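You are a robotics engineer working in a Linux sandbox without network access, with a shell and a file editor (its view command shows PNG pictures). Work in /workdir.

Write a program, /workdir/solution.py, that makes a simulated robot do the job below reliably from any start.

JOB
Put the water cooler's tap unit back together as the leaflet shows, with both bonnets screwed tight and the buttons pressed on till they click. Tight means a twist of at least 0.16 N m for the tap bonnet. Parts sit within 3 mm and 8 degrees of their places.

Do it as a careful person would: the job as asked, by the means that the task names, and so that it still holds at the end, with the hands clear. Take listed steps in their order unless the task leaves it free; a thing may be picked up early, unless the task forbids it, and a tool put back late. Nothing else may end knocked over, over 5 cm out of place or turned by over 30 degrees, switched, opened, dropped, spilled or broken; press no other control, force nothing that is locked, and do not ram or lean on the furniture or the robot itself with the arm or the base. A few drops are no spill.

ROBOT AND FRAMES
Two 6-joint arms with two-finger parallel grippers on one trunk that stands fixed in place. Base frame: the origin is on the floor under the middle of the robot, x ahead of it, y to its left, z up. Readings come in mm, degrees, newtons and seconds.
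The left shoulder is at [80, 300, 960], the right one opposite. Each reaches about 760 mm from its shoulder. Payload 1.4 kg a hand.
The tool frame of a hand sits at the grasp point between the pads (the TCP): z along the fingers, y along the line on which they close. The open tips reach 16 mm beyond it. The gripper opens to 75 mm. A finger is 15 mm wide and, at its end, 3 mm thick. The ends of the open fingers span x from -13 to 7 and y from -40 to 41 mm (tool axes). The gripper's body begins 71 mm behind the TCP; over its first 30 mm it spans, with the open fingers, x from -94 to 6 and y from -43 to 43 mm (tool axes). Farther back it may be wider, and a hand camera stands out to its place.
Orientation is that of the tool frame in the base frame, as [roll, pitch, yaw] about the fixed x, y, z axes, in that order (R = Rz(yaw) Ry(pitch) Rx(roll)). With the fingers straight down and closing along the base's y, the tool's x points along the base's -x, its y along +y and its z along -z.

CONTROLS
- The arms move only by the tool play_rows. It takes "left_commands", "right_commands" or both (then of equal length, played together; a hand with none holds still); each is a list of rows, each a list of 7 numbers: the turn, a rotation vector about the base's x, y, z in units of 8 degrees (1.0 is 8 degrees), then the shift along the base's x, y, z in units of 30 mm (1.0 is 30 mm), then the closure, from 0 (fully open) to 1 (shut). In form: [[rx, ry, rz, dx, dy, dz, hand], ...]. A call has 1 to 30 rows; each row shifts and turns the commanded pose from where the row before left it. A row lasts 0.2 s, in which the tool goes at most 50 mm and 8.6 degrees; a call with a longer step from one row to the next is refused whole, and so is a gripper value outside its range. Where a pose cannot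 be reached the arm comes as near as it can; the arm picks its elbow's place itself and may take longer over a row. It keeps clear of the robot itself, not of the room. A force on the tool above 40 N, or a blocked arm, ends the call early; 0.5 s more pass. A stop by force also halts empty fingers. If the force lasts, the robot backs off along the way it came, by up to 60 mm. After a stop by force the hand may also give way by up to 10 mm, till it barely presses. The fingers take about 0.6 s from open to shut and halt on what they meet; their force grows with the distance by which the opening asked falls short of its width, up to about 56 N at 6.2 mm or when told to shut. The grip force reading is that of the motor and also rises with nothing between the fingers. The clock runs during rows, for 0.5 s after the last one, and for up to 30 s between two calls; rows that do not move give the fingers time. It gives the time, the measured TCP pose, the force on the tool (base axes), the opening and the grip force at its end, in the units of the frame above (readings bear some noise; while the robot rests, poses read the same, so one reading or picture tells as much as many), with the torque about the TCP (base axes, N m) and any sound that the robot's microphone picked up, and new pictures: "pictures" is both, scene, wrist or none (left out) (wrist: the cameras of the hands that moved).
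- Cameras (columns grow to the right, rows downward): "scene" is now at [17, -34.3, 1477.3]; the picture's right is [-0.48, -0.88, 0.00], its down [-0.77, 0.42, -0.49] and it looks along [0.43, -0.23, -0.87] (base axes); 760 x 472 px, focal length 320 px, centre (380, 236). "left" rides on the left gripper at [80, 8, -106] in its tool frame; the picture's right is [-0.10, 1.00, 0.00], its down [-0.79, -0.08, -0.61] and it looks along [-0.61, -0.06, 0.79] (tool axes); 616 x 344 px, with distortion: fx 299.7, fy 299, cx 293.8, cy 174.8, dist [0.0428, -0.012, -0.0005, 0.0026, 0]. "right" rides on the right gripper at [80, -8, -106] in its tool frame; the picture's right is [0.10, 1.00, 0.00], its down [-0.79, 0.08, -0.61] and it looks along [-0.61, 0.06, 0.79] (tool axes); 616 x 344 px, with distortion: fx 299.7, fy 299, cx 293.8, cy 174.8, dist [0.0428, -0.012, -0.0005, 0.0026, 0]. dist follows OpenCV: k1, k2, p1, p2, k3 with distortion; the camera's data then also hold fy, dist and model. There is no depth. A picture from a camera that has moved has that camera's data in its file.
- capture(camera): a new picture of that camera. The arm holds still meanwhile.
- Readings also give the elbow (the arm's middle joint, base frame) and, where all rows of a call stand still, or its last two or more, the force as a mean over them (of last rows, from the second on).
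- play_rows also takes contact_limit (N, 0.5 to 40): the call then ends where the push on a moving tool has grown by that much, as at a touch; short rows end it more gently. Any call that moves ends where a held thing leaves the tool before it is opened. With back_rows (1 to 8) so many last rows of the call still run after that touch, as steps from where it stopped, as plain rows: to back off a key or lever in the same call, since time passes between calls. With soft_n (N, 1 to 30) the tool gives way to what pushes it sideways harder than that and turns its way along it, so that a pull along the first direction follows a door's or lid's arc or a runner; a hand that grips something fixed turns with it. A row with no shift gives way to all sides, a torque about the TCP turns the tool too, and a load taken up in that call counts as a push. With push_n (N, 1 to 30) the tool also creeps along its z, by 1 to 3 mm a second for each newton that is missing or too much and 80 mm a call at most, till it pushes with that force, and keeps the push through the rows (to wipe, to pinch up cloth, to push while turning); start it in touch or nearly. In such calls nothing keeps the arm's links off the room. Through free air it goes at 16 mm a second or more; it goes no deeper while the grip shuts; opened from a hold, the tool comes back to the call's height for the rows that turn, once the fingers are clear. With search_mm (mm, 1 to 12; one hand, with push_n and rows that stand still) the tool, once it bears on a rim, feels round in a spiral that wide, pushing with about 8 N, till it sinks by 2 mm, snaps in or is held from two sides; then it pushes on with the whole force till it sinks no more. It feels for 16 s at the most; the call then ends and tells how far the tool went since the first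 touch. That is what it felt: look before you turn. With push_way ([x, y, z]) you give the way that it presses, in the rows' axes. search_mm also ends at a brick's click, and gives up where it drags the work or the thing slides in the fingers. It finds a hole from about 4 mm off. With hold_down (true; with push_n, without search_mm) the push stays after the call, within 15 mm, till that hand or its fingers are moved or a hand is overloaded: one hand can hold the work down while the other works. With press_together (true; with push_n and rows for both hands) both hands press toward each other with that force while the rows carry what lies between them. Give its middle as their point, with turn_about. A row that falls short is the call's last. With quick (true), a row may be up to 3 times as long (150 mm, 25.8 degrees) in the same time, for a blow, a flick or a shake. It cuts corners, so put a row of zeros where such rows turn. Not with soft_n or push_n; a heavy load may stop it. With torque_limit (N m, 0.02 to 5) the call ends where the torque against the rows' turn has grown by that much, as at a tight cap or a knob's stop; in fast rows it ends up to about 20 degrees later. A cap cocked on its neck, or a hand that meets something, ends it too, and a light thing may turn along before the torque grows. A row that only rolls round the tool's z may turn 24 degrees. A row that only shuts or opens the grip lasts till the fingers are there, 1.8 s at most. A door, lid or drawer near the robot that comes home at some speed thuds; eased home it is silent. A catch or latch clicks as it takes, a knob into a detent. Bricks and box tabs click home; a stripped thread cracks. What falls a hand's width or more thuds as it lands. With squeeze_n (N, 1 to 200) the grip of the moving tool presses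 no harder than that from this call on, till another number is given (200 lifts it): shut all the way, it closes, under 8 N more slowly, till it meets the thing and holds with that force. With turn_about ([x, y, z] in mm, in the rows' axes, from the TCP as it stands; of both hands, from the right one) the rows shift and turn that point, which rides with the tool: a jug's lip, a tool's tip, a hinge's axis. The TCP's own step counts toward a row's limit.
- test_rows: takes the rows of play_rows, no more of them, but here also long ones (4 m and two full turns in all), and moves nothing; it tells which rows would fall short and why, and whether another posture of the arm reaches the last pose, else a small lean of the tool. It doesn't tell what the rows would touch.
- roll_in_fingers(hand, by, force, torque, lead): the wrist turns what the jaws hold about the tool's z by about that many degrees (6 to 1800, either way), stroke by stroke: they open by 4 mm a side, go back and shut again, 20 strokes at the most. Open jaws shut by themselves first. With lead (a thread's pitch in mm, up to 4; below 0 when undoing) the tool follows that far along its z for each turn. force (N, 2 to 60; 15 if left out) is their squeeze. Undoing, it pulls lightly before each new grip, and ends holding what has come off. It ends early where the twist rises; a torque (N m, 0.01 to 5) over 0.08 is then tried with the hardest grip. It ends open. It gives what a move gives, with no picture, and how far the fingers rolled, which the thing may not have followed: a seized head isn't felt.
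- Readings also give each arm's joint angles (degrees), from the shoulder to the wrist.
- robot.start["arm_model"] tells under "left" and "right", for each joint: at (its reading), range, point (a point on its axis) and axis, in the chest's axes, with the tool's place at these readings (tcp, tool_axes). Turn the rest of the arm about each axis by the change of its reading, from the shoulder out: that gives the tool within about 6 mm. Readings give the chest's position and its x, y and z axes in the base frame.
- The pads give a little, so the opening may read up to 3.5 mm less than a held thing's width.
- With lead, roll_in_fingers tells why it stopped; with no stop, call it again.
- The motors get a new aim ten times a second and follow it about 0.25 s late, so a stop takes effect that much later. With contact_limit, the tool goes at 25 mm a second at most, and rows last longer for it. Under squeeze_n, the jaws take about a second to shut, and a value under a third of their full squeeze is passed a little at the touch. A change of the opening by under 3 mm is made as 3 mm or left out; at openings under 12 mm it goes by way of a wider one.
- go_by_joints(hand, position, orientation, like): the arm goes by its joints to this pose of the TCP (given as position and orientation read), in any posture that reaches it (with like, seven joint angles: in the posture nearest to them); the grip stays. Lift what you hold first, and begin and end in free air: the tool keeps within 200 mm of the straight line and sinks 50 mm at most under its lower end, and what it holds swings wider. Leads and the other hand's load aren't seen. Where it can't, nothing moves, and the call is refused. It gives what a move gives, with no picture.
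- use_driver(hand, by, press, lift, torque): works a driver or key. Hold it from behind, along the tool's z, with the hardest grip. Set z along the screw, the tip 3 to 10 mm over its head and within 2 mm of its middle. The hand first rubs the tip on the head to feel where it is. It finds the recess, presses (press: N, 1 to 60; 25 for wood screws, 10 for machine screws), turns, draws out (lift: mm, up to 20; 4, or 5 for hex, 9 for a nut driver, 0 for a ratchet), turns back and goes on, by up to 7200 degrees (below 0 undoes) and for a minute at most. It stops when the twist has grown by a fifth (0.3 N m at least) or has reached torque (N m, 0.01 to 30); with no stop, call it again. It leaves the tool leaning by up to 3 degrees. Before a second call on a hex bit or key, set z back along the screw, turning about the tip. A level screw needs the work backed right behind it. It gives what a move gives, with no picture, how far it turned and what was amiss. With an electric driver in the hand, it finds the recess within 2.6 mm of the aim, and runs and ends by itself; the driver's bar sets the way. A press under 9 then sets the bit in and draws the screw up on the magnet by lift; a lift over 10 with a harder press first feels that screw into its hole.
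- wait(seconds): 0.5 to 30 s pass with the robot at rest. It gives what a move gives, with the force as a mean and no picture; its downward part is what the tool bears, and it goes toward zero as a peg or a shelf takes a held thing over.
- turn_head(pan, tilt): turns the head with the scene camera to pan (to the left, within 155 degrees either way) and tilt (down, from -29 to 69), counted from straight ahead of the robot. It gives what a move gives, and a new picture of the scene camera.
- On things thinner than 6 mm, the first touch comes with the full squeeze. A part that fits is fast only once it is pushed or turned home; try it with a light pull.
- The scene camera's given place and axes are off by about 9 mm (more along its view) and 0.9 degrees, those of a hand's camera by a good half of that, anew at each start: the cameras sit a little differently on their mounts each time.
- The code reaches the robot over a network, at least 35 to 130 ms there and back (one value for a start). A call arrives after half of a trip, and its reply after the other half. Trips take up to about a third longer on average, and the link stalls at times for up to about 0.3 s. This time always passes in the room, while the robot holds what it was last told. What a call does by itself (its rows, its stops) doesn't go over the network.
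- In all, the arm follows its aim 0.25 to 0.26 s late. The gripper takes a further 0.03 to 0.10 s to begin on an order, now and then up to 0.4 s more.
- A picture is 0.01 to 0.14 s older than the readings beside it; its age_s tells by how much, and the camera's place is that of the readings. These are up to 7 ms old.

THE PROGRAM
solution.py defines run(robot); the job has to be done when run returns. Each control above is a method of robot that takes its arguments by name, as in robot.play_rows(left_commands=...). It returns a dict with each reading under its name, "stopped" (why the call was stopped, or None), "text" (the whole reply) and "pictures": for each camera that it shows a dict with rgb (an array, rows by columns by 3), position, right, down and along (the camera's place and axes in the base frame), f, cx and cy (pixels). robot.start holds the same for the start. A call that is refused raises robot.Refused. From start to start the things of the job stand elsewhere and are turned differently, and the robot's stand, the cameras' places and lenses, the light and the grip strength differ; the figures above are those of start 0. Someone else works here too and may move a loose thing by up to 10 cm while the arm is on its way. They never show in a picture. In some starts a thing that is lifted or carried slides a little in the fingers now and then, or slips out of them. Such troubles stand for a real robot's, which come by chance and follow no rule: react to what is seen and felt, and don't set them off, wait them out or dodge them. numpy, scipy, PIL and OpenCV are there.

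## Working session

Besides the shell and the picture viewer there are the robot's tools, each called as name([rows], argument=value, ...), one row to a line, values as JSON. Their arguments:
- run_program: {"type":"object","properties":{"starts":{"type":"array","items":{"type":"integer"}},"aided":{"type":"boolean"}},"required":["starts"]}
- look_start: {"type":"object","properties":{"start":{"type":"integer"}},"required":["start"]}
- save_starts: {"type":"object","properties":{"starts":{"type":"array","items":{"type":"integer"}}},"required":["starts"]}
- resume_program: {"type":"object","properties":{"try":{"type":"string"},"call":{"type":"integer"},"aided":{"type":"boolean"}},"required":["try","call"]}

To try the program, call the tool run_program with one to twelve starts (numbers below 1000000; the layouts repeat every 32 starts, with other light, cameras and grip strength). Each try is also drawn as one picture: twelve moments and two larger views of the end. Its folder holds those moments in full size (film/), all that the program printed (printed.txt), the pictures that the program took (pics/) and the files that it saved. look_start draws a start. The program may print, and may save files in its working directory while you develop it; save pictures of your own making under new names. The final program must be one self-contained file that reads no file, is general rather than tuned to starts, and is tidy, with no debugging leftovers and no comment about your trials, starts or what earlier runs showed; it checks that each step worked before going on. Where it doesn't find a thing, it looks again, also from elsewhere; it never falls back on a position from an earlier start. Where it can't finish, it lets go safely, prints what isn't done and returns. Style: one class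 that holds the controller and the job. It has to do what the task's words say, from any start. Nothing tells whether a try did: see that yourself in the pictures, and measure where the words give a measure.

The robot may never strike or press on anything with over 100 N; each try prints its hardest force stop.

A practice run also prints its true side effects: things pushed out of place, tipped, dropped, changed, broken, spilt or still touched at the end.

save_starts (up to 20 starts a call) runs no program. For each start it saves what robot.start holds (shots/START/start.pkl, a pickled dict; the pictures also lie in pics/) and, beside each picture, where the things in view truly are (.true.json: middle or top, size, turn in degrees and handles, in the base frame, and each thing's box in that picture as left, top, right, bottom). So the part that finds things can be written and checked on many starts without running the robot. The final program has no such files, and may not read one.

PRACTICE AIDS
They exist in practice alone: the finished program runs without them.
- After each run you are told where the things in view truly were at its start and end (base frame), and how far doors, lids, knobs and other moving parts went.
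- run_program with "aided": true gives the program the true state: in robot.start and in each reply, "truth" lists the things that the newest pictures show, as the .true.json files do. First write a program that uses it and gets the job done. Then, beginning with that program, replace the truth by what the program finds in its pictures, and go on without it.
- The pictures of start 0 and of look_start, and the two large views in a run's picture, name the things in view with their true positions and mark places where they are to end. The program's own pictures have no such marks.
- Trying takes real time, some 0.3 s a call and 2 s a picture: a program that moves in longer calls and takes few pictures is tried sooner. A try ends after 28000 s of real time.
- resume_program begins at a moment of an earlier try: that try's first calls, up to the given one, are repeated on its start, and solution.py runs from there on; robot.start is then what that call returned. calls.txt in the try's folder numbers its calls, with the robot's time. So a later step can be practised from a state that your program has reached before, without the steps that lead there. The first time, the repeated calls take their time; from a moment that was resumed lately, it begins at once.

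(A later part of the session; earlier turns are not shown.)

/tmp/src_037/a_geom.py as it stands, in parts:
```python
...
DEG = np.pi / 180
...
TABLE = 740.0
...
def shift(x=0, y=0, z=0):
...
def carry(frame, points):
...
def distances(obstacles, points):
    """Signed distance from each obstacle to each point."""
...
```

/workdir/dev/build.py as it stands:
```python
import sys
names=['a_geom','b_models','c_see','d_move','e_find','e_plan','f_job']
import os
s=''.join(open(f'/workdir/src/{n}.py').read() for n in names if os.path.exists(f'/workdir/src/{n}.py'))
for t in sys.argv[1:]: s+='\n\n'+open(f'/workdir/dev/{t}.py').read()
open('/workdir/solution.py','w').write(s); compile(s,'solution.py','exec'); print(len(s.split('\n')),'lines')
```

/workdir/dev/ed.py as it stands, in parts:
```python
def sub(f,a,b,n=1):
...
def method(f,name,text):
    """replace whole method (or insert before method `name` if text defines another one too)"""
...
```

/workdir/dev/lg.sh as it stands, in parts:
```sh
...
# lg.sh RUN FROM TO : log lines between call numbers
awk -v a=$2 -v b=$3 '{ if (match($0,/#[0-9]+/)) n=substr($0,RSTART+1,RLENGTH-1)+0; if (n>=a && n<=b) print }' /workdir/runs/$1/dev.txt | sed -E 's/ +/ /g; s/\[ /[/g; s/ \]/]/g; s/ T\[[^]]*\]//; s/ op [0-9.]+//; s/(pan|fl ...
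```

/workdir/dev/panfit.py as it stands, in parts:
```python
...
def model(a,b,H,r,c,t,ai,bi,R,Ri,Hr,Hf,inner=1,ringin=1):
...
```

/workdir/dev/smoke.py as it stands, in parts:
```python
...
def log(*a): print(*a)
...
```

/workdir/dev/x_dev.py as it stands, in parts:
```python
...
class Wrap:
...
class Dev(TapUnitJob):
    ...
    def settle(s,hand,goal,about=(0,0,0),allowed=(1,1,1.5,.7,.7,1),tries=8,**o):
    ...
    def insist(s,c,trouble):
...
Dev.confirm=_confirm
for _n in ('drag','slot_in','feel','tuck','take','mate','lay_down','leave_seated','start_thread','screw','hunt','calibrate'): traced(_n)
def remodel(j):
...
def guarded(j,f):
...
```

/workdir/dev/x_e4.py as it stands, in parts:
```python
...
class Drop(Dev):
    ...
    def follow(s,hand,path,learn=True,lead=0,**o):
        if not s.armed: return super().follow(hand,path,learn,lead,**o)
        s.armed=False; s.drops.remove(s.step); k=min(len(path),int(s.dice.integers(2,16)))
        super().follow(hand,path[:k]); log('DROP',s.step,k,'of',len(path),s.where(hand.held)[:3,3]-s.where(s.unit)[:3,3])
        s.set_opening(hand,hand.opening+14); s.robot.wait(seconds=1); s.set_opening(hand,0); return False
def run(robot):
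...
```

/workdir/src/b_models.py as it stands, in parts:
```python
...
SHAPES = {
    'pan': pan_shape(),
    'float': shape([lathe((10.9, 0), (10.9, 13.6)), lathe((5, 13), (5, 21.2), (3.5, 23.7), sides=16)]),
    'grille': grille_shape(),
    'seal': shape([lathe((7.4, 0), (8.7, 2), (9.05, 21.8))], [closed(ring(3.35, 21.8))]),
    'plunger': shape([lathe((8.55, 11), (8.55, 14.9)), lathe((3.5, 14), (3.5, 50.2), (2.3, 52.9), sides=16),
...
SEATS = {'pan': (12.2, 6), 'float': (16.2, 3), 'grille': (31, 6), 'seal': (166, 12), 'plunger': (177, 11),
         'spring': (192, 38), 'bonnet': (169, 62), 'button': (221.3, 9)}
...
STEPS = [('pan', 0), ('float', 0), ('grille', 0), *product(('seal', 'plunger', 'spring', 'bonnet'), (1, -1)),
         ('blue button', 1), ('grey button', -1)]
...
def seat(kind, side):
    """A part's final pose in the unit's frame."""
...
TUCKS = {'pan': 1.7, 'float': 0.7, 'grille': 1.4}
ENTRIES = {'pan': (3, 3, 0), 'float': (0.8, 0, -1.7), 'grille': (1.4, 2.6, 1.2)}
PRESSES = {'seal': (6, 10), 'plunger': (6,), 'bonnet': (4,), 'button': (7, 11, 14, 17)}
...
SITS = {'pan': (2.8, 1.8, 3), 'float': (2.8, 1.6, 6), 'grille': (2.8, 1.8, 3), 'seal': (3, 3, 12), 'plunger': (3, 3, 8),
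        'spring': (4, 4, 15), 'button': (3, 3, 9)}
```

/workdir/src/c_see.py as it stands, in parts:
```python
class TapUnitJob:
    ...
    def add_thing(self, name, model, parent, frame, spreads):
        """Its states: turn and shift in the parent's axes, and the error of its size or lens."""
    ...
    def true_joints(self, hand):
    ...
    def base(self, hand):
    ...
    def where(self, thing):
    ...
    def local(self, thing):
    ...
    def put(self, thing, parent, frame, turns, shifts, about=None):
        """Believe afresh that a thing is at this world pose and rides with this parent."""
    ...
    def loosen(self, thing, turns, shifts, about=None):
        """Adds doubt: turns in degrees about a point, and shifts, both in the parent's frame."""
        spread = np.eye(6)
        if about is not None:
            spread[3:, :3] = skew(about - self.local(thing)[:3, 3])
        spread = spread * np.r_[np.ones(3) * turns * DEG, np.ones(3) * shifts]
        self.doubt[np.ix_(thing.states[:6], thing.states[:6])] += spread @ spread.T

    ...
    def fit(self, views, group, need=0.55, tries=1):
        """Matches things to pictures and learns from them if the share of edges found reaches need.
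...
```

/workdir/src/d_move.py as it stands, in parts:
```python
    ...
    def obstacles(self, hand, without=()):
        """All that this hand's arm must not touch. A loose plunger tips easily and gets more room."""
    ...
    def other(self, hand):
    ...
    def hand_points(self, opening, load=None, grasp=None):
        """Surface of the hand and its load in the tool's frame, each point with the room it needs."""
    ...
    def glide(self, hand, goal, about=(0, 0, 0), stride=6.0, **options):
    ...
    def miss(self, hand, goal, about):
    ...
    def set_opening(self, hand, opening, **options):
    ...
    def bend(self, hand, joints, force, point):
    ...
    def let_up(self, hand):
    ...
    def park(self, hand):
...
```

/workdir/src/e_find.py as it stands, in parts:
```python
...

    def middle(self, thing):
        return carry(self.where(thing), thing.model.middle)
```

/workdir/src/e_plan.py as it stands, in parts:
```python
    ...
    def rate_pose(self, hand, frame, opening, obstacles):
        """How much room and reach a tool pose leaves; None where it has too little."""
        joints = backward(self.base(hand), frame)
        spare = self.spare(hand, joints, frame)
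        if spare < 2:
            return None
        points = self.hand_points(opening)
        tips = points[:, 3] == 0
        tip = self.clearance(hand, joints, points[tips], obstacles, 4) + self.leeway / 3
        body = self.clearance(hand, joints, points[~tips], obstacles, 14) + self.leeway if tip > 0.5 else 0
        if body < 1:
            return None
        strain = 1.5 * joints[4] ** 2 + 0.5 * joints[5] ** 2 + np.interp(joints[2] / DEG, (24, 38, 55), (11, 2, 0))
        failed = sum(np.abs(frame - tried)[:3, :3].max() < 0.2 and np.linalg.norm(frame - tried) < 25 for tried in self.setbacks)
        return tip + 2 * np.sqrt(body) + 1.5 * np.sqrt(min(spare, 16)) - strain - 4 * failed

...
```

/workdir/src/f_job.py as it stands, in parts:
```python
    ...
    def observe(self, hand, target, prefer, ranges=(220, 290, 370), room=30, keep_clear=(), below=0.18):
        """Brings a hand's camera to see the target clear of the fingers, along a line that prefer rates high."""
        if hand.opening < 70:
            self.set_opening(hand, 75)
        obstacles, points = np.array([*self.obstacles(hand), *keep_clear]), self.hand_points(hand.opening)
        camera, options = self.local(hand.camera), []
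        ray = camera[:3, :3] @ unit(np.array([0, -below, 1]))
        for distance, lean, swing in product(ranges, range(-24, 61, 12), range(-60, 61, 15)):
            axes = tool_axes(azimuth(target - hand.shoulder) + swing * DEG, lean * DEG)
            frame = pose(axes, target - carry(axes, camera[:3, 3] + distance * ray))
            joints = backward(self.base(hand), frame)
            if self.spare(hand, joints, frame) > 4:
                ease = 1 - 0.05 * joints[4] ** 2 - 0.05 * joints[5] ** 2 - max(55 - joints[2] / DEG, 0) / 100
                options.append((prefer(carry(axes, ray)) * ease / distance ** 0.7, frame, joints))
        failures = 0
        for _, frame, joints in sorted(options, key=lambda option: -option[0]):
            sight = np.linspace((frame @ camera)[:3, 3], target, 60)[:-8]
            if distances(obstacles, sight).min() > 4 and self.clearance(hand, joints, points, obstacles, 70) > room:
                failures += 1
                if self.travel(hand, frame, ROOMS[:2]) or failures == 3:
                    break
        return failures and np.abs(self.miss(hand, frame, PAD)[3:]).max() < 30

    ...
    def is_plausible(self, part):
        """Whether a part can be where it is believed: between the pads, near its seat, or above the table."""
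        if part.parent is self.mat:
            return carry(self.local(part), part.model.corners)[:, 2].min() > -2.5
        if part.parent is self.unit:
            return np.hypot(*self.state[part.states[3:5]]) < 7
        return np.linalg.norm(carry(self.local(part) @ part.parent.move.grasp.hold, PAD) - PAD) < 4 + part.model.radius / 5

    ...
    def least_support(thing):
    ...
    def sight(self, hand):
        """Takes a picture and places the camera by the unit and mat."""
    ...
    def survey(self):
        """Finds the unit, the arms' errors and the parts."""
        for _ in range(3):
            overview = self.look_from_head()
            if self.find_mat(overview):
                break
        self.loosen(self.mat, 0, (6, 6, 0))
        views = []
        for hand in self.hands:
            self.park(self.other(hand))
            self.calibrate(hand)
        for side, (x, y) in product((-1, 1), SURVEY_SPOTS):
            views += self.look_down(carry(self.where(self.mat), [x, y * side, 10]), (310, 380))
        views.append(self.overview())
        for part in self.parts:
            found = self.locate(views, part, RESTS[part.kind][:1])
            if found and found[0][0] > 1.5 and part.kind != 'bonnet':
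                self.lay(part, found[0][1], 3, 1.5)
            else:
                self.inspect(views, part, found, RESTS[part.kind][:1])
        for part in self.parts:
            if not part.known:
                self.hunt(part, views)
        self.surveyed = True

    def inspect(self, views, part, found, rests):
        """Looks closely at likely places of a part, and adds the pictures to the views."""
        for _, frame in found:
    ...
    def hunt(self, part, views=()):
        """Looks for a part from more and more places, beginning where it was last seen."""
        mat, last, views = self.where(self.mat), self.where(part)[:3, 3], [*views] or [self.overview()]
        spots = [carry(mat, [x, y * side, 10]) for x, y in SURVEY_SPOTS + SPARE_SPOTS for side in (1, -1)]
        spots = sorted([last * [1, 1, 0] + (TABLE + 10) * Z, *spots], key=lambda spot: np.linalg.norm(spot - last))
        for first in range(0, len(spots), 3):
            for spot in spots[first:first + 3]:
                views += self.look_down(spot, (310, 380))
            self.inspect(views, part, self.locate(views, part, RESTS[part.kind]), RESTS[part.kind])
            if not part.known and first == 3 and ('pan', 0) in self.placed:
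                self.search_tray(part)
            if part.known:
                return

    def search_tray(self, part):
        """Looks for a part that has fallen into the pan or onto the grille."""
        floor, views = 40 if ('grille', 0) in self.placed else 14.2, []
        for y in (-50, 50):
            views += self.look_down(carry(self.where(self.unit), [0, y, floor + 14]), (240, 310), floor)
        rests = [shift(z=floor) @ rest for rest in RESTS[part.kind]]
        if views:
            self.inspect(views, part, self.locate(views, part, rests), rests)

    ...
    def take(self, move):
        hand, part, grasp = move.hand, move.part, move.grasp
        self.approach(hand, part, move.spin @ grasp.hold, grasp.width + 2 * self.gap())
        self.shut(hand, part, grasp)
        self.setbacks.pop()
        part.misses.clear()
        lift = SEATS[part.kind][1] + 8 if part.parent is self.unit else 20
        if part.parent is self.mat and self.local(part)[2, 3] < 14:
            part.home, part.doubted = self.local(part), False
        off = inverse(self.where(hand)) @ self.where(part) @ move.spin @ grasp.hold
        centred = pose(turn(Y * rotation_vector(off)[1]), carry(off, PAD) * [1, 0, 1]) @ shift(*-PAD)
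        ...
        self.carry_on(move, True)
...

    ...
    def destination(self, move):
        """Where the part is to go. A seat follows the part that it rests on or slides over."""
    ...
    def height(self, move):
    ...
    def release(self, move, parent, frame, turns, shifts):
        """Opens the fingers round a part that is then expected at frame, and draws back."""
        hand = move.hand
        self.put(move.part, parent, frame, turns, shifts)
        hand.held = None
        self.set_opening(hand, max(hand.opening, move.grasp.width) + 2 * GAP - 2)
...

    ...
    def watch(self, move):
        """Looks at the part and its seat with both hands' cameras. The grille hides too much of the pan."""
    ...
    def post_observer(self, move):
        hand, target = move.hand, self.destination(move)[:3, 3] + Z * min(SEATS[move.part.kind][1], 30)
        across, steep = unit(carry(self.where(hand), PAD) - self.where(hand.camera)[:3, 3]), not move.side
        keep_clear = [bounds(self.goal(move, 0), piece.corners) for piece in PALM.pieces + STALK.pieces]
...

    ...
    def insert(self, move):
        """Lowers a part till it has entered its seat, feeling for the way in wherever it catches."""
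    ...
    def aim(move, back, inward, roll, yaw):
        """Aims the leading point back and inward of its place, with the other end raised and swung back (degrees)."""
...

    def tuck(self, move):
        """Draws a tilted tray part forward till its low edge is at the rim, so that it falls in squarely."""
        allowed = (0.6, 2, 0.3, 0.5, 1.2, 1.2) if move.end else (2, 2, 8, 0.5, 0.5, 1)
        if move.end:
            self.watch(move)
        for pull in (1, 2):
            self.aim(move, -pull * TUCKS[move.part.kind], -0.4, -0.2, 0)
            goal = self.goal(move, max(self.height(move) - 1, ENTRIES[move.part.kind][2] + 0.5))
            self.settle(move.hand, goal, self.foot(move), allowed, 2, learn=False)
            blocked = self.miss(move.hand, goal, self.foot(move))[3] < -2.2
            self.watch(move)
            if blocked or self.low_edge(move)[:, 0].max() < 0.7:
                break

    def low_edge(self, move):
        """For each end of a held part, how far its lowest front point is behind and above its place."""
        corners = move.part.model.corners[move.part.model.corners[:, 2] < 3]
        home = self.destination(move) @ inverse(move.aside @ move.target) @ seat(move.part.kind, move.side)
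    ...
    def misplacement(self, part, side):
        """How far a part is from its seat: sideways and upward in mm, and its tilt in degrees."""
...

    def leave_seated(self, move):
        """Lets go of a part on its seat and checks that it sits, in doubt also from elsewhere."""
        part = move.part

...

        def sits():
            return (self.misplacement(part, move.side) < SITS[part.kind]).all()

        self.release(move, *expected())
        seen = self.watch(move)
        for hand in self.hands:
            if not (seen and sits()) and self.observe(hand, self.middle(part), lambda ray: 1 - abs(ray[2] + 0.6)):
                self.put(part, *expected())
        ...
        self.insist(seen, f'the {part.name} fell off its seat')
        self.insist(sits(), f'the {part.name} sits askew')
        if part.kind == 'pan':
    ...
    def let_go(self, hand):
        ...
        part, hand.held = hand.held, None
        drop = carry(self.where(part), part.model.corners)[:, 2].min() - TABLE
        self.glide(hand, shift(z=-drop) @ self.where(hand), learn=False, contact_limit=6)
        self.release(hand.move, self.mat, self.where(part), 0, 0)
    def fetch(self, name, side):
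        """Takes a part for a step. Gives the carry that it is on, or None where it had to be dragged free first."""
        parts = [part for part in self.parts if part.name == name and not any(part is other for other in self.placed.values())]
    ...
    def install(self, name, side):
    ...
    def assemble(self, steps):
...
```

```bash
cd /workdir && sed -n '/PLAN pan/,/INSTALLED pan/p' runs/038_start20*/dev.txt | sed -E 's/ +/ /g; s/\[ /[/g; s/ \]/]/g; s/ T\[[^]]*\]//; s/ op [0-9.]+//; s/(pan|float|grille|seal|plunger|spring|bonnet|button)@/@/' | cut -c1-150 | head -90
```

```text
 PLAN pan 0 right grasp 31 lean 45 rating 18.6 to [-1.4 0. 21.2] [-0.3 0. 1.] 1s
 > take #38
 #42 R un99 pa74 @mat [-121.9 133.4 0.] ax[0. 0.] y-0.1 d[0.3 3.7 0.] t0
 #44 R un99 pa63 @mat [-121.9 133.5 -0.1] ax[0. 0.] y0.0 d[0.3 3.9 -0.1] t0
 #46 R un99 pa62 @mat [-122. 133.9 -0.2] ax[0. 0.] y0.0 d[0.1 4.3 -0.2] t0
 settle 2 [-0.8 0.2 0.3 0.4 -0.2 -0.4] 
 #52 R un99 pa41 pa47 @right [-126. 110. 26.7] ax[1.5 4.1] y0.0 d[2.5 2.3 1.7] t3
 > mate #52
 #54 R un92 pa52 pa56 @right [-1.8 -3.9 50.7] ax[-17. 2.6] y1.2 d[0.1 1.6 0.2] t17
 #58 L un90 pa43 pa45 R un95 pa51 pa49 @right [2.2 -3.1 38.5] ax[-17.7 2.7] y0.8 d[1. 2.5 0.9] t18
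 settle 2 [-0.1 0.4 0.2 -0.8 0.3 -1.2] 
 > slot_in #60
 nudge #61 [-0.2 0.1 -0.1 0.6 -0.7 -2.7] h 8.4 F[0.1 0.1 -1.3]
 nudge #62 [0.2 0.2 0.3 -0.6 0.9 -0.1] h 4.0 F[-0.7 0.1 0.8]
 nudge #63 [-0. 0.1 0. 0.1 0.1 -1.] h 0.4 F[-0.1 -0.4 -0.3]
 nudge #64 [-0.5 -0.4 0.5 -1.7 1.7 -0.9] h -0.1 F[0. 0. -0.2]
 settle 1 [0.1 0.5 0.1 0.5 -0.3 -0.4] 
 nudge #66 [1. 0.5 0.1 0.7 -0.6 -0.5] h -0.5 F[1.3 0.4 -1.1]
 settle 1 [0.1 -0.4 0.1 0.5 -0.8 -1.6] 
 nudge #68 [0.9 1.2 0.2 -0.6 -0.6 -0.6] h -0.4 F[-0.2 0.5 1.]
 settle 1 [0.4 0.8 0.4 -1.7 -1. -2.1] FAIL
 > tuck #70
 #72 L un91 pa51 pa45 R un96 pa48 pa52 @right [2.2 2.5 22.8] ax[-18.6 0.1] y0.1 d[0.8 2.5 1.2] t19
 settle 2 [0. 0.2 -0.1 -2.8 -3.2 -3.1] FAIL
 #76 L un89 pa47 pa55 R un97 pa50 pa51 @right [-0.9 1.9 25.5] ax[-18. 0.] y-0.2 d[0.8 2.9 0.9] t18
 NOTHOME pan behind [0.5 -0.] above [4.5 4.4] 
 #79 L un91 pa43 pa58 R un93 pa54 pa51 @right [-1.7 2.6 34.8] ax[-18.3 0.] y-0.2 d[1. 2.6 1.2] t19
 settle 3 [-0.3 1.5 0.1 -0.7 -0.6 0.1] 
 #84 L un91 pa46 pa48 R un95 pa55 pa55 @right [0.9 -2.1 35.3] ax[-19.2 2.5] y1.2 d[0.4 2.4 0.6] t20
 settle 2 [-0.2 1.4 0.3 0.4 -0.7 0.7] 
 #88 L un93 pa46 pa48 R un95 pa51 pa53 @right [-0.1 -3.4 34.1] ax[-18.9 2.8] y1.0 d[0.4 2.1 0.4] t20
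 settle 8 [0.3 1.2 -0.1 1.8 0.7 1.7] FAIL
 #98 L un91 pa51 pa52 R un95 pa46 pa58 @right [-0.9 -5. 33.8] ax[-18.8 3.1] y1.4 d[0.6 2.6 1.1] t20
 settle 2 [0. 1.5 0.2 -0. 0.1 1.1] 
 #102 L un91 pa54 pa52 R un94 pa52 pa57 @right [0.7 -3.8 35.3] ax[-19.1 2.8] y1.0 d[0.2 1.8 0.6] t20
 settle 4 [-0.2 1.8 0.1 -0.2 -0.6 0.3] 
 > slot_in #106
 nudge #107 [-0.3 1.9 0.1 -0.8 -1.1 -2.9] h 7.1 F[-1.2 -2. 1.1]
 nudge #108 [0.1 1.7 0.2 -0.4 0.5 -0.3] h 2.9 F[0.1 -0.8 -0.5]
 nudge #109 [-0.2 1.8 0.1 -0.7 -0.6 -2.4] h 1.4 F[0.3 1. -0.1]
 nudge #110 [-0.3 2. 0.3 -1.6 -0.4 -2.2] h 1.2 F[0. 0. -1.4]
 nudge #111 [-0.1 1.8 0.3 -1. 0.2 -0.7] h -1.3 F[-1.1 -0.2 -0.2]
 nudge #112 [-1.2 1.3 0.1 -2. -1.1 -2.8] h 1.8 F[-0.6 -0.1 1.1]
 settle 1 [0.2 0.3 0.2 -0.1 2.2 -0.3] FAIL
 nudge #114 [1.2 0.3 0.2 -0.2 1.1 -0.4] h -0.6 F[0.9 0.3 -1.4]
 settle 1 [-0.2 1.3 -0.1 -0.3 -1.1 -1.4] 
 nudge #116 [0.3 -0.9 -0.3 -0.1 -0.8 -2.2] h 1.2 F[0.3 0.2 -1.3]
 settle 1 [0.3 -0.9 -0.3 -0.4 -1. -1.5] 
 > tuck #118
 #120 L un91 pa45 pa45 R un97 pa51 pa52 @right [2. 1.9 22.4] ax[-17. -0.3] y0.8 d[1. 1.8 0.9] t18
 settle 2 [-0.3 -1.6 -0.3 -2.6 -2. -3.1] FAIL
 #124 L un91 pa48 pa48 R un99 pa49 pa56 @right [-0.8 2.1 24.5] ax[-16.6 -0.7] y-0.2 d[1.2 3. 1.] t18
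 NOTHOME pan behind [0.1 0.2] above [5.2 3.1] 
 #127 L un90 pa46 pa51 R un96 pa50 pa51 @right [-2.5 1.4 32.3] ax[-16.8 -0.8] y-0.2 d[0.5 3.3 0.8] t18
 settle 5 [-0.3 -0.6 -0.1 0.8 0.5 -0.1] 
 #134 L un91 pa50 pa46 R un97 pa49 pa54 @right [-0.1 -3.9 34.4] ax[-17.2 2.8] y1.5 d[0.7 2.6 0.8] t18
 settle 2 [0.1 -0.2 -0. 0.3 0.5 0.4] 
 #138 L un91 pa44 pa38 R un96 pa54 pa51 @right [0.8 -3.9 35.2] ax[-17.6 2.8] y1.4 d[0.6 2.7 0.6] t19
 settle 5 [-0.2 0.1 -0.1 -0.4 -0.9 -1.4] 
 #145 L un91 pa48 pa47 R un96 pa52 pa54 @right [1.7 -3.2 35.4] ax[-17.9 2.7] y1.2 d[0.5 2.3 0.8] t19
 settle 3 [-0.2 0.1 0.1 -0.3 -0.9 -0.6] 
 #150 L un94 pa35 pa41 R un97 pa58 pa53 @right [0.9 -0.5 34.8] ax[-17.9 2.3] y1.0 d[0.6 4. 0.2] t19
 settle 3 [0.4 0.6 0.1 -0.2 -0.3 -0.7] 
 > slot_in #153
 nudge #154 [0.2 0.7 0.1 -1.2 -1.5 -2.] h 7.1 F[-0.6 -1.3 -0.3]
 nudge #155 [0.5 0.5 0.2 -0.7 -0.4 -0.3] h 2.9 F[-0.4 -2. 0.4]
 nudge #156 [0.6 0.4 0.2 -0.7 -0.4 -1.4] h 0.4 F[-0.7 -0.6 0.1]
 nudge #157 [-0.6 0.2 -0. -0.3 0.5 -0.8] h -0.2 F[-0.2 -0.4 -0.2]
 settle 1 [-0.1 1. 0.2 -1.4 0.1 -0.9] FAIL
 nudge #159 [0.9 1. 0. -0.4 0.4 -0.2] h -0.8 F[0. 1.3 -0.5]
 settle 1 [0.2 0. 0.1 0.3 -0.2 -1.2] 
 nudge #161 [0.6 1.8 0.1 -0.5 -1.1 -1.3] h 0.3 F[0.6 1.2 -0.6]
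 settle 1 [-0. 0.8 -0.2 0.6 -1.1 -1.9] FAIL
 > tuck #163
 #165 L un90 pa52 pa58 R un96 pa48 pa52 @right [-0.1 2.2 22.9] ax[-18.6 -0.3] y0.7 d[0.5 3.2 0.2] t20
 settle 2 [-0.2 0.4 -0.4 -2.6 -3.7 -3.3] FAIL
 #169 L un89 pa53 pa51 R un96 pa49 pa53 @right [-0.7 1.9 24.7] ax[-18.1 -0.3] y0.2 d[1. 2.8 1.1] t19
 NOTHOME pan behind [0.1 0.9] above [3.9 3.4] 
 #172 L un92 pa32 pa47 R un91 pa51 pa55 @right [-0.3 2.9 34.3] ax[-18.2 -0.5] y-0.1 d[0.4 3.8 0.7] t19
 settle 1 [-0. 0.5 -0.2 -0.4 -0.4 -0.5] 
 #175 L un93 pa37 pa54 R un96 pa59 pa54 @right [1.8 -2.6 35.2] ax[-18.2 2.9] y1.4 d[0.5 4. -0.5] t20
 > slot_in #175
 nudge #176 [-0.5 0.9 -0. -2. -2.9 -5.6] h 10.2 F[0.4 -0.2 -0.8]
 nudge #177 [0. 0.5 -0.1 -0.1 -0.9 -2.4] h 8.1 F[-0.6 -1. -1.8]
 nudge #178 [-0.1 0.7 -0.1 -0.9 -1.5 -2.1] h 5.8 F[0.4 -0.9 0.]
 nudge #179 [0.3 0.3 -0. 0.3 -0.2 0.3] h 1.0 F[-0.8 0.2 0.1]
 nudge #180 [0.4 0.2 0.1 0.3 0.3 -0.1] h -0.9 F[-0.4 -1.3 0.1]
 nudge #181 [-0.4 0.1 -0.1 -2.1 -0.6 -1.8] h 0.8 F[-1. -0.6 -0.6]
 settle 1 [-0.3 -0. -0.1 -1.6 -0.3 -1.7] FAIL
 nudge #183 [0.6 -0.5 0. -0.5 -0.1 -1.1] h 0.1 F[0.5 0.6 -0.5]
```

```bash
cd /workdir && grep -n "JOINT_HIGH\b\|JOINT_LOW\b" src/a_geom.py | head; grep -n "def slack" -A6 src/a_geom.py; cat > /tmp/e2.py <<'EOF'
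import sys; sys.path.insert(0,'dev')
from ed import *
sub('f_job','''        if part.parent is self.mat and self.local(part)[2, 3] < 14:
            part.home, part.doubted = self.local(part), False
''','''        if part.parent is self.mat and self.bottom(part) < 12:
            part.home = self.local(part)
        part.doubted = False
''')
sub('f_job',"return carry(self.local(part), part.model.corners)[:, 2].min() > -2.5","return self.bottom(part) > -2.5")
sub('f_job',"return np.hypot(*self.state[part.states[3:5]]) < 7","return np.hypot(*self.state[part.states[3:5]]) < 4 + part.model.radius / 4.5")
sub('f_job','''        drop = carry(self.where(part), part.model.corners)[:, 2].min() - TABLE
        self.glide(hand, shift(z=-drop) @''','''        self.glide(hand, shift(z=-self.bottom(part)) @''')
sub('e_find','''    def middle(self, thing):
''','''    def bottom(self, part):
        """Height of a part's lowest point over the table."""
        return carry(self.where(part), part.model.corners)[:, 2].min() - TABLE

    def middle(self, thing):
''')
# 2. seat search
sub('f_job','''            if not part.known and first == 3 and ('pan', 0) in self.placed:
                self.search_tray(part)
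''','')
sub('f_job','''    def search_tray(self, part):
''','''    def search_seat(self, part, side):
        """Looks with both hands for a part that has come to rest on its seat, or askew over it."""
        home, need = self.where(self.unit) @ seat(part.kind, side), self.least_support(part) + 0.2
        doubt = ((5, 6, 5), (8, 8, 3)) if part.model.radius > 50 else ((5, 5, 0), (1.5, 1.5, 4))
        for hand in self.hands:
            self.observe(hand, carry(home, part.model.middle), lambda ray: 1 - abs(ray[2] + 0.6))
        views = [self.sight(hand) for hand in self.hands]
        for rise in (0, 5, 10):
            self.put(part, self.unit, shift(z=rise) @ home, *doubt)
            part.known = self.fit(views, [part], need, 6) >= need and self.is_plausible(part)
            if part.known:
                return

    def seek(self, part, side):
        """Looks for a lost part on the table and on the unit, first where it was last seen."""
        over_unit = (np.abs(self.middle(part) - self.where(self.unit)[:3, 3])[:2] < (75, 120)).all()
        if not over_unit:
            self.hunt(part)
        if not part.known:
            self.search_seat(part, side)
        if not part.known and ('pan', 0) in self.placed:
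            self.search_tray(part)
        if not part.known and over_unit:
            self.hunt(part)

    def search_tray(self, part):
''')
sub('f_job','''            if not part.known:
                self.hunt(part)
        parts = [part for''','''            if not part.known:
                self.seek(part, side)
            if part.known and part.parent is self.unit and part.kind not in PRESSES and self.sits(part, side):
                self.placed[name, side] = part
                return None
        parts = [part for''')
sub('f_job','''Gives the carry that it is on, or None where it had to be dragged free first."""''','''Gives the carry that it is on; None if it was only dragged free, or already sits."""''')
sub('f_job','''        def sits():
            return (self.misplacement(part, move.side) < SITS[part.kind]).all()

''','')
sub('f_job',"if not (seen and sits()) and","if not (seen and self.sits(part, move.side)) and")
sub('f_job',"self.insist(sits(), ","self.insist(self.sits(part, move.side), ")
sub('f_job','''    def leave_seated(self, move):
''','''    def sits(self, part, side):
        return (self.misplacement(part, side) < SITS[part.kind]).all()

    def leave_seated(self, move):
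''')
# 3. observer
sub('f_job','''        obstacles, points = np.array([*self.obstacles(hand), *keep_clear]), self.hand_points(hand.opening)
        camera, options = self.local(hand.camera), []
''','''        obstacles, screens = (np.array([*self.obstacles(hand, without), *keep_clear]) for without in ((), [self.other(hand).held]))
        points, camera, options = self.hand_points(hand.opening), self.local(hand.camera), []
''')
sub('f_job',"if distances(obstacles, sight).min() > 4","if distances(screens, sight).min() > 4")
sub('f_job','''        hand, target = move.hand, self.destination(move)[:3, 3] + Z * min(SEATS[move.part.kind][1], 30)
''','''        hand = move.hand
        target = self.destination(move)[:3, 3] + [0, -35 * hand.side * abs(move.end), min(SEATS[move.part.kind][1], 30)]
''')
# 4. tuck
method('f_job','tuck','''
    def tuck(self, move):
        """Draws a tilted tray part forward under a light push till its low edge is at the rim, so that it falls in squarely."""
        hand, allowed = move.hand, (0.6, 2, 0.3, 0.5, 1.2, 1.2) if move.end else (2, 2, 8, 0.5, 0.5, 1)
        if move.end:
            self.watch(move)
        for pull in (1, 2):
            self.aim(move, -pull * TUCKS[move.part.kind], -0.4, -0.2, 0)
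            goal, foot = self.goal(move, max(self.height(move) - 1, ENTRIES[move.part.kind][2] + 0.5)), self.foot(move)
            goal = shift(y=-abs(move.end) * self.miss(hand, goal, foot)[4]) @ goal
            push = self.bend(hand, self.true_joints(hand), 1.5 * abs(move.end), foot)
            self.settle(hand, goal, foot, allowed, 2, learn=False, lead=push)
            blocked = self.miss(hand, goal, foot)[3] < -2.2
            self.watch(move)
            if blocked or self.low_edge(move)[:, 0].max() < 0.7:
                break
''')
# 5.
sub('c_see','''        self.doubt[np.ix_(thing.states[:6], thing.states[:6])] += spread @ spread.T''','''        if thing.model.radius < 50:
            axis = self.local(thing)[:3, 2]
            spread[:3] -= np.outer(axis, axis @ spread[:3])
        self.doubt[np.ix_(thing.states[:6], thing.states[:6])] += spread @ spread.T''')
sub('c_see','''both in the parent's frame."""''','''both in the parent's frame. A round part has no spin."""''')
sub('e_plan',"np.interp(joints[2] / DEG, (24, 38, 55), (11, 2, 0))","np.interp(joints[2] / DEG, (24, 38, 55, 142, 160), (11, 2, 0, 0, 9))")
sub('dev/x_e4',"s.set_opening(hand,0); return False","s.set_opening(hand,0); s.let_up(hand); return False")
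EOF
python3 /tmp/e2.py; sed -i "s/'screw','hunt','calibrate')/'screw','hunt','calibrate','search_seat','search_tray')/" dev/x_dev.py; cat dev/smoke.py
```

```text
76:JOINT_LOW = np.array([-140, -85, 22, -86, -84, -115]) * DEG
77:JOINT_HIGH = np.array([140, 115, 170, 86, 84, 115]) * DEG
115:    return np.nan_to_num(np.minimum(joints - JOINT_LOW, JOINT_HIGH - joints), nan=-1).min()
113:def slack(joints):
114-    """Angle left to the nearest joint limit; below zero for an impossible posture."""
115-    return np.nan_to_num(np.minimum(joints - JOINT_LOW, JOINT_HIGH - joints), nan=-1).min()
116-
117-
118-# ---------------------------------------------------------------- shapes
119-
import sys,resource
sys.path.insert(0,'/workdir/dev'); from lib import *
exec(job_source())
def log(*a): print(*a)
run=sys.argv[1]; N=[int(f[-8:-4]) for f in sorted(glob.glob('/workdir/runs/%s/v*.pkl'%run))][5:14]; V=[]
for n in N:
    j,v,d=replay(run,n); j.fit([v],[j.unit,j.mat],.5); V.append(j.chart(v))
for p in j.parts:
    f=j.locate(V,p,RESTS[p.kind][:1])
    if f: j.lay(p,f[0][1],3,1.5)
print(resource.getrusage(0).ru_maxrss/1e3,'MB',time.process_time())
```

```bash
cd /workdir && cat > /tmp/e3.py <<'EOF'
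import sys; sys.path.insert(0,'dev')
from ed import *
sub('f_job',"over_unit = (np.abs(self.middle(part) - self.where(self.unit)[:3, 3])[:2] < (75, 120)).all()",
 "over_unit = self.bottom(part) > 11 and (np.abs(self.middle(part) - self.where(self.unit)[:3, 3])[:2] < (75, 120)).all()")
EOF
python3 /tmp/e3.py; cat > dev/x_e5.py <<'EOF'
KEEP=True
class Ghost(Dev):
    def probe(s,name,side,tag):
        if not hasattr(s,'ghost'): s.ghost=s.add_thing('ghost',None,s.mat,np.eye(4),[0]*7)
        g=s.ghost; g.name=name; g.kind=name.split()[-1]; g.model=SHAPES[g.kind]; g.known=False
        real=s.placed.get((name,side))
        for h in s.hands: s.park(h)
        if real: real.known=False
        n=len(s.shots); R=[]; base=s.fit
        def fit(views,group,*a):
            r=base(views,group,*a)
            if group[0] is g: R.append(round(r,2))
            return r
        s.fit=fit
        if real:
            # keep it an obstacle while moving
            sight=s.sight; real.known=True
            def sg(h): real.known=False; return sight(h)
            s.sight=sg
        s.search_seat(g,side); del s.fit
        if real: del s.sight; real.known=True
        log('PROBE',tag,name,side,g.known,R,s.misplacement(g,side) if g.known else ''); g.known=False
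def run(robot):
    j=Ghost(Wrap(robot))
    def go():
        j.survey()
        for st in STEPS:
            if st[1]>=0: j.probe(*st,'absent')
            j.install(*st)
            if st[1]>=0: j.probe(*st,'there')
        j.assemble([])
    guarded(j,go)
EOF
export OMP_NUM_THREADS=1 OPENBLAS_NUM_THREADS=1; python3 dev/build.py x_dev x_e5 && python3 dev/smoke.py 031_start71 | tail -2
```

```text
2375 lines
locate 9 spring [(2.0, [308.0, 2.0, 749.0])]
343.82 MB 9.786288508
```

run_program(starts=[19,21,22], aided=true)

```text
start 19: the program ran to its end; ended at 169 s after 53 calls; force stops 0; side effects: none; picture: runs/039_start19/film.png
truly, at the start (base frame, mm): tap seal middle [281.0, 261.0, 751.0], turned 62.0 degrees; tap plunger middle [396.0, 195.0, 766.0], turned -128.0 degrees; tap spring middle [427.0, -149.0, 748.0], turned 22.0 degrees; tap seal middle [415.0, -362.0, 751.0], turned -81.0 degrees; tap plunger middle [410.0, -201.0, 747.0], turned -165.0 degrees; tap spring middle [327.0, -178.0, 748.0], turned -71.0 degrees; drip pan middle [242.0, 136.0, 752.0], turned -20.0 degrees; drip float middle [240.0, 3.0, 752.0], turned -60.0 degrees; drip grille middle [235.0, -125.0, 755.0], turned -90.0 degrees; tap bonnet middle [386.0, 316.0, 757.0], turned 65.0 degrees; blue tap button middle [411.0, 141.0, 748.0], turned -1.0 degrees; tap bonnet middle [323.0, -388.0, 757.0], turned -108.0 degrees; grey tap button middle [466.0, -241.0, 748.0], turned 126.0 degrees; cooler tap unit middle [410.0, -20.0, 829.0], turned -90.0 degrees; tap unit leaflet middle [594.0, -20.0, 973.0], turned -90.0 degrees; yellow plug middle [239.0, 477.0, 745.0], turned -90.0 degrees
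truly, at the end (base frame, mm): tap seal middle [281.0, 261.0, 751.0], turned 62.0 degrees; tap plunger middle [396.0, 195.0, 766.0], turned -128.0 degrees; tap spring middle [427.0, -149.0, 748.0], turned 22.0 degrees; tap seal middle [415.0, -362.0, 751.0], turned -81.0 degrees; tap plunger middle [410.0, -201.0, 747.0], turned -165.0 degrees; tap spring middle [327.0, -178.0, 748.0], turned -71.0 degrees; drip pan middle [242.0, 136.0, 752.0], turned -20.0 degrees; drip float middle [240.0, 3.0, 752.0], turned -60.0 degrees; drip grille middle [235.0, -125.0, 755.0], turned -90.0 degrees; blue tap button middle [411.0, 141.0, 748.0], turned -1.0 degrees; tap bonnet middle [323.0, -388.0, 757.0], turned -108.0 degrees; grey tap button middle [466.0, -241.0, 748.0], turned 126.0 degrees; cooler tap unit middle [410.0, -20.0, 829.0], turned -90.0 degrees; tap unit leaflet middle [594.0, -20.0, 973.0], turned -90.0 degrees; cup tube middle [258.0, -515.0, 805.0], turned -90.0 degrees; cup tube middle [402.0, -515.0, 805.0], turned -90.0 degrees
Traceback (most recent call last):
  File "solution.py", line 2338, in guarded
    try: f()
         ~^^
  File "solution.py", line 2370, in go
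    if st[1]>=0: j.probe(*st,'absent')
                 ~~~~~~~^^^^^^^^^^^^^^
  File "solution.py", line 2362, in probe
    s.search_seat(g,side); del s.fit
    ~~~~~~~~~~~~~^^^^^^^^
  File "solution.py", line 2312, in f
    try: return base(s,*a,**k)
                ~~~~^^^^^^^^^^
  File "solution.py", line 1686, in search_seat
    views = [self.sight(hand) for hand in self.hands]
             ~~~~~~~~~~^^^^^^
  File "solution.py", line 1591, in sight
    view = self.look(hand.camera)
  File "solution.py", line 1119, in look
    return self.open_view(camera.name, self.robot.capture(camera=camera.name)['pictures'][camera.name])
           ~~~~~~~~~~~~~~^^^^^^^^^^^^^^^^^^^^^^^^^^^^^^^^^^^^^^^^^^^^^^^^^^^^^^^^^^^^^^^^^^^^^^^^^^^^^^
  File "solution.py", line 2236, in open_view
    if KEEP: pickle.dump(dict(name=name,picture=picture,job=s.freeze(),truth=s.robot.truth,note=s.note),open('v%04d.pkl'%v.n,'wb'))
                                                            ~~~~~~~~^^
  File "solution.py", line 2254, in freeze
    return pickle.dumps({k:v for k,v in vars(s).items() if k not in('robot','shots','reply')})
           ~~~~~~~~~~~~^^^^^^^^^^^^^^^^^^^^^^^^^^^^^^^^^^^^^^^^^^^^^^^^^^^^^^^^^^^^^^^^^^^^^^^
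AttributeError: Can't get local object 'Ghost.probe.<locals>.fit'
calls 53 cpu 25

start 21: the program ran to its end; ended at 281 s after 98 calls; force stops 0; side effects: none; picture: runs/039_start21/film.png
truly, at the start (base frame, mm): tap seal middle [497.0, 86.0, 751.0], turned 45.0 degrees; tap plunger middle [614.0, 67.0, 766.0], turned -125.0 degrees; tap spring middle [441.0, 185.0, 748.0], turned 100.0 degrees; tap seal middle [413.0, -490.0, 751.0], turned -63.0 degrees; tap plunger middle [411.0, -426.0, 766.0], turned -23.0 degrees; tap spring middle [462.0, -481.0, 748.0], turned -13.0 degrees; drip pan middle [399.0, 59.0, 752.0], turned -102.0 degrees; drip float middle [574.0, -441.0, 752.0], turned -116.0 degrees; drip grille middle [385.0, -225.0, 755.0], turned -90.0 degrees; tap bonnet middle [489.0, 187.0, 757.0], turned -85.0 degrees; blue tap button middle [569.0, 231.0, 748.0], turned 115.0 degrees; tap bonnet middle [612.0, -354.0, 757.0], turned -141.0 degrees; grey tap button middle [486.0, -531.0, 748.0], turned 81.0 degrees; yellow plug middle [389.0, 377.0, 745.0], turned -90.0 degrees; yellow lead middle [268.0, 425.0, 743.0]; cup tube middle [408.0, -615.0, 805.0], turned -90.0 degrees
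truly, at the end (base frame, mm): tap seal middle [497.0, 86.0, 751.0], turned 45.0 degrees; tap plunger middle [614.0, 67.0, 766.0], turned -125.0 degrees; tap spring middle [441.0, 185.0, 748.0], turned 100.0 degrees; tap seal middle [413.0, -490.0, 751.0], turned -63.0 degrees; tap plunger middle [411.0, -426.0, 766.0], turned -23.0 degrees; tap spring middle [462.0, -481.0, 748.0], turned -13.0 degrees; drip pan middle [399.0, 59.0, 752.0], turned -102.0 degrees; drip float middle [574.0, -441.0, 752.0], turned -116.0 degrees; drip grille middle [385.0, -225.0, 755.0], turned -90.0 degrees; tap bonnet middle [489.0, 187.0, 757.0], turned -85.0 degrees; tap bonnet middle [612.0, -354.0, 757.0], turned -141.0 degrees; grey tap button middle [486.0, -531.0, 748.0], turned 81.0 degrees; cooler tap unit middle [560.0, -120.0, 829.0], turned -90.0 degrees; tap unit leaflet middle [746.0, -122.0, 973.0], turned -90.0 degrees; cup tube middle [408.0, -615.0, 805.0], turned -90.0 degrees; cup tube middle [552.0, -615.0, 805.0], turned -90.0 degrees
Traceback (most recent call last):
  File "solution.py", line 2338, in guarded
    try: f()
         ~^^
  File "solution.py", line 2370, in go
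    if st[1]>=0: j.probe(*st,'absent')
                 ~~~~~~~^^^^^^^^^^^^^^
  File "solution.py", line 2362, in probe
    s.search_seat(g,side); del s.fit
    ~~~~~~~~~~~~~^^^^^^^^
  File "solution.py", line 2312, in f
    try: return base(s,*a,**k)
                ~~~~^^^^^^^^^^
  File "solution.py", line 1686, in search_seat
    views = [self.sight(hand) for hand in self.hands]
             ~~~~~~~~~~^^^^^^
  File "solution.py", line 1591, in sight
    view = self.look(hand.camera)
  File "solution.py", line 1119, in look
    return self.open_view(camera.name, self.robot.capture(camera=camera.name)['pictures'][camera.name])
           ~~~~~~~~~~~~~~^^^^^^^^^^^^^^^^^^^^^^^^^^^^^^^^^^^^^^^^^^^^^^^^^^^^^^^^^^^^^^^^^^^^^^^^^^^^^^
  File "solution.py", line 2236, in open_view
    if KEEP: pickle.dump(dict(name=name,picture=picture,job=s.freeze(),truth=s.robot.truth,note=s.note),open('v%04d.pkl'%v.n,'wb'))
                                                            ~~~~~~~~^^
  File "solution.py", line 2254, in freeze
    return pickle.dumps({k:v for k,v in vars(s).items() if k not in('robot','shots','reply')})
           ~~~~~~~~~~~~^^^^^^^^^^^^^^^^^^^^^^^^^^^^^^^^^^^^^^^^^^^^^^^^^^^^^^^^^^^^^^^^^^^^^^^
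AttributeError: Can't get local object 'Ghost.probe.<locals>.fit'
calls 98 cpu 52

start 22: the program ran to its end; ended at 137 s after 42 calls; force stops 0; side effects: none; picture: runs/039_start22/film.png
truly, at the start (base frame, mm): tap seal middle [263.0, 0.0, 751.0], turned -98.0 degrees; tap plunger middle [405.0, 268.0, 766.0], turned 24.0 degrees; tap spring middle [428.0, 199.0, 748.0], turned -72.0 degrees; tap seal middle [321.0, -326.0, 751.0], turned -157.0 degrees; tap plunger middle [487.0, -292.0, 766.0], turned 92.0 degrees; tap spring middle [200.0, -282.0, 748.0], turned -138.0 degrees; drip pan middle [273.0, 116.0, 752.0], turned -107.0 degrees; drip float middle [186.0, 68.0, 752.0], turned 81.0 degrees; drip grille middle [235.0, -125.0, 755.0], turned -90.0 degrees; tap bonnet middle [555.0, 290.0, 757.0], turned -71.0 degrees; blue tap button middle [418.0, -172.0, 748.0], turned 106.0 degrees; tap bonnet middle [407.0, -314.0, 757.0], turned 173.0 degrees; grey tap button middle [466.0, -157.0, 748.0], turned -8.0 degrees; cooler tap unit middle [410.0, -20.0, 829.0], turned -90.0 degrees; tap unit leaflet middle [594.0, -20.0, 973.0], turned -90.0 degrees
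truly, at the end (base frame, mm): tap seal middle [263.0, 0.0, 751.0], turned -98.0 degrees; tap plunger middle [405.0, 268.0, 766.0], turned 24.0 degrees; tap spring middle [428.0, 199.0, 748.0], turned -72.0 degrees; tap seal middle [321.0, -326.0, 751.0], turned -157.0 degrees; tap plunger middle [487.0, -292.0, 766.0], turned 92.0 degrees; tap spring middle [200.0, -282.0, 748.0], turned -138.0 degrees; drip pan middle [273.0, 116.0, 752.0], turned -107.0 degrees; drip float middle [186.0, 68.0, 752.0], turned 81.0 degrees; drip grille middle [235.0, -125.0, 755.0], turned -90.0 degrees; tap bonnet middle [555.0, 290.0, 757.0], turned -71.0 degrees; blue tap button middle [418.0, -172.0, 748.0], turned 106.0 degrees; tap bonnet middle [407.0, -314.0, 757.0], turned 173.0 degrees; grey tap button middle [466.0, -157.0, 748.0], turned -8.0 degrees; cooler tap unit middle [410.0, -20.0, 829.0], turned -90.0 degrees; tap unit leaflet middle [594.0, -20.0, 973.0], turned -90.0 degrees; cup tube middle [258.0, -515.0, 805.0], turned -90.0 degrees
Traceback (most recent call last):
  File "solution.py", line 2338, in guarded
    try: f()
         ~^^
  File "solution.py", line 2370, in go
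    if st[1]>=0: j.probe(*st,'absent')
                 ~~~~~~~^^^^^^^^^^^^^^
  File "solution.py", line 2362, in probe
    s.search_seat(g,side); del s.fit
    ~~~~~~~~~~~~~^^^^^^^^
  File "solution.py", line 2312, in f
    try: return base(s,*a,**k)
                ~~~~^^^^^^^^^^
  File "solution.py", line 1686, in search_seat
    views = [self.sight(hand) for hand in self.hands]
             ~~~~~~~~~~^^^^^^
  File "solution.py", line 1591, in sight
    view = self.look(hand.camera)
  File "solution.py", line 1119, in look
    return self.open_view(camera.name, self.robot.capture(camera=camera.name)['pictures'][camera.name])
           ~~~~~~~~~~~~~~^^^^^^^^^^^^^^^^^^^^^^^^^^^^^^^^^^^^^^^^^^^^^^^^^^^^^^^^^^^^^^^^^^^^^^^^^^^^^^
  File "solution.py", line 2236, in open_view
    if KEEP: pickle.dump(dict(name=name,picture=picture,job=s.freeze(),truth=s.robot.truth,note=s.note),open('v%04d.pkl'%v.n,'wb'))
                                                            ~~~~~~~~^^
  File "solution.py", line 2254, in freeze
    return pickle.dumps({k:v for k,v in vars(s).items() if k not in('robot','shots','reply')})
           ~~~~~~~~~~~~^^^^^^^^^^^^^^^^^^^^^^^^^^^^^^^^^^^^^^^^^^^^^^^^^^^^^^^^^^^^^^^^^^^^^^^
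AttributeError: Can't get local object 'Ghost.probe.<locals>.fit'
calls 42 cpu 24
```

```bash
cd /workdir && cat > dev/x_e5.py <<'EOF'
KEEP=True
class Ghost(Dev):
    ghost=None; real=None; R=[]
    def fit(s,views,group,*a):
        g=group[0] is s.ghost
        if g and s.real: s.real.known=False
        r=super().fit(views,group,*a)
        if g:
            s.R.append(round(r,2))
            if s.real: s.real.known=True
        return r
    def probe(s,name,side,tag):
        if not s.ghost: s.ghost=s.add_thing('ghost',None,s.mat,np.eye(4),[0]*7)
        g=s.ghost; g.name=name; g.kind=name.split()[-1]; g.model=SHAPES[g.kind]; g.known=False
        s.real=s.placed.get((name,side)); s.R=[]
        for h in s.hands: s.park(h)
        s.search_seat(g,side)
        log('PROBE',tag,name,side,g.known,s.R,s.misplacement(g,side) if g.known else ''); g.known=False
def run(robot):
    j=Ghost(Wrap(robot))
    def go():
        j.survey()
        for st in STEPS:
            if st[1]>=0: j.probe(*st,'absent')
            j.install(*st)
            if st[1]>=0: j.probe(*st,'there')
        j.assemble([])
    guarded(j,go)
EOF
python3 dev/build.py x_dev x_e5
```

```text
2371 lines
```

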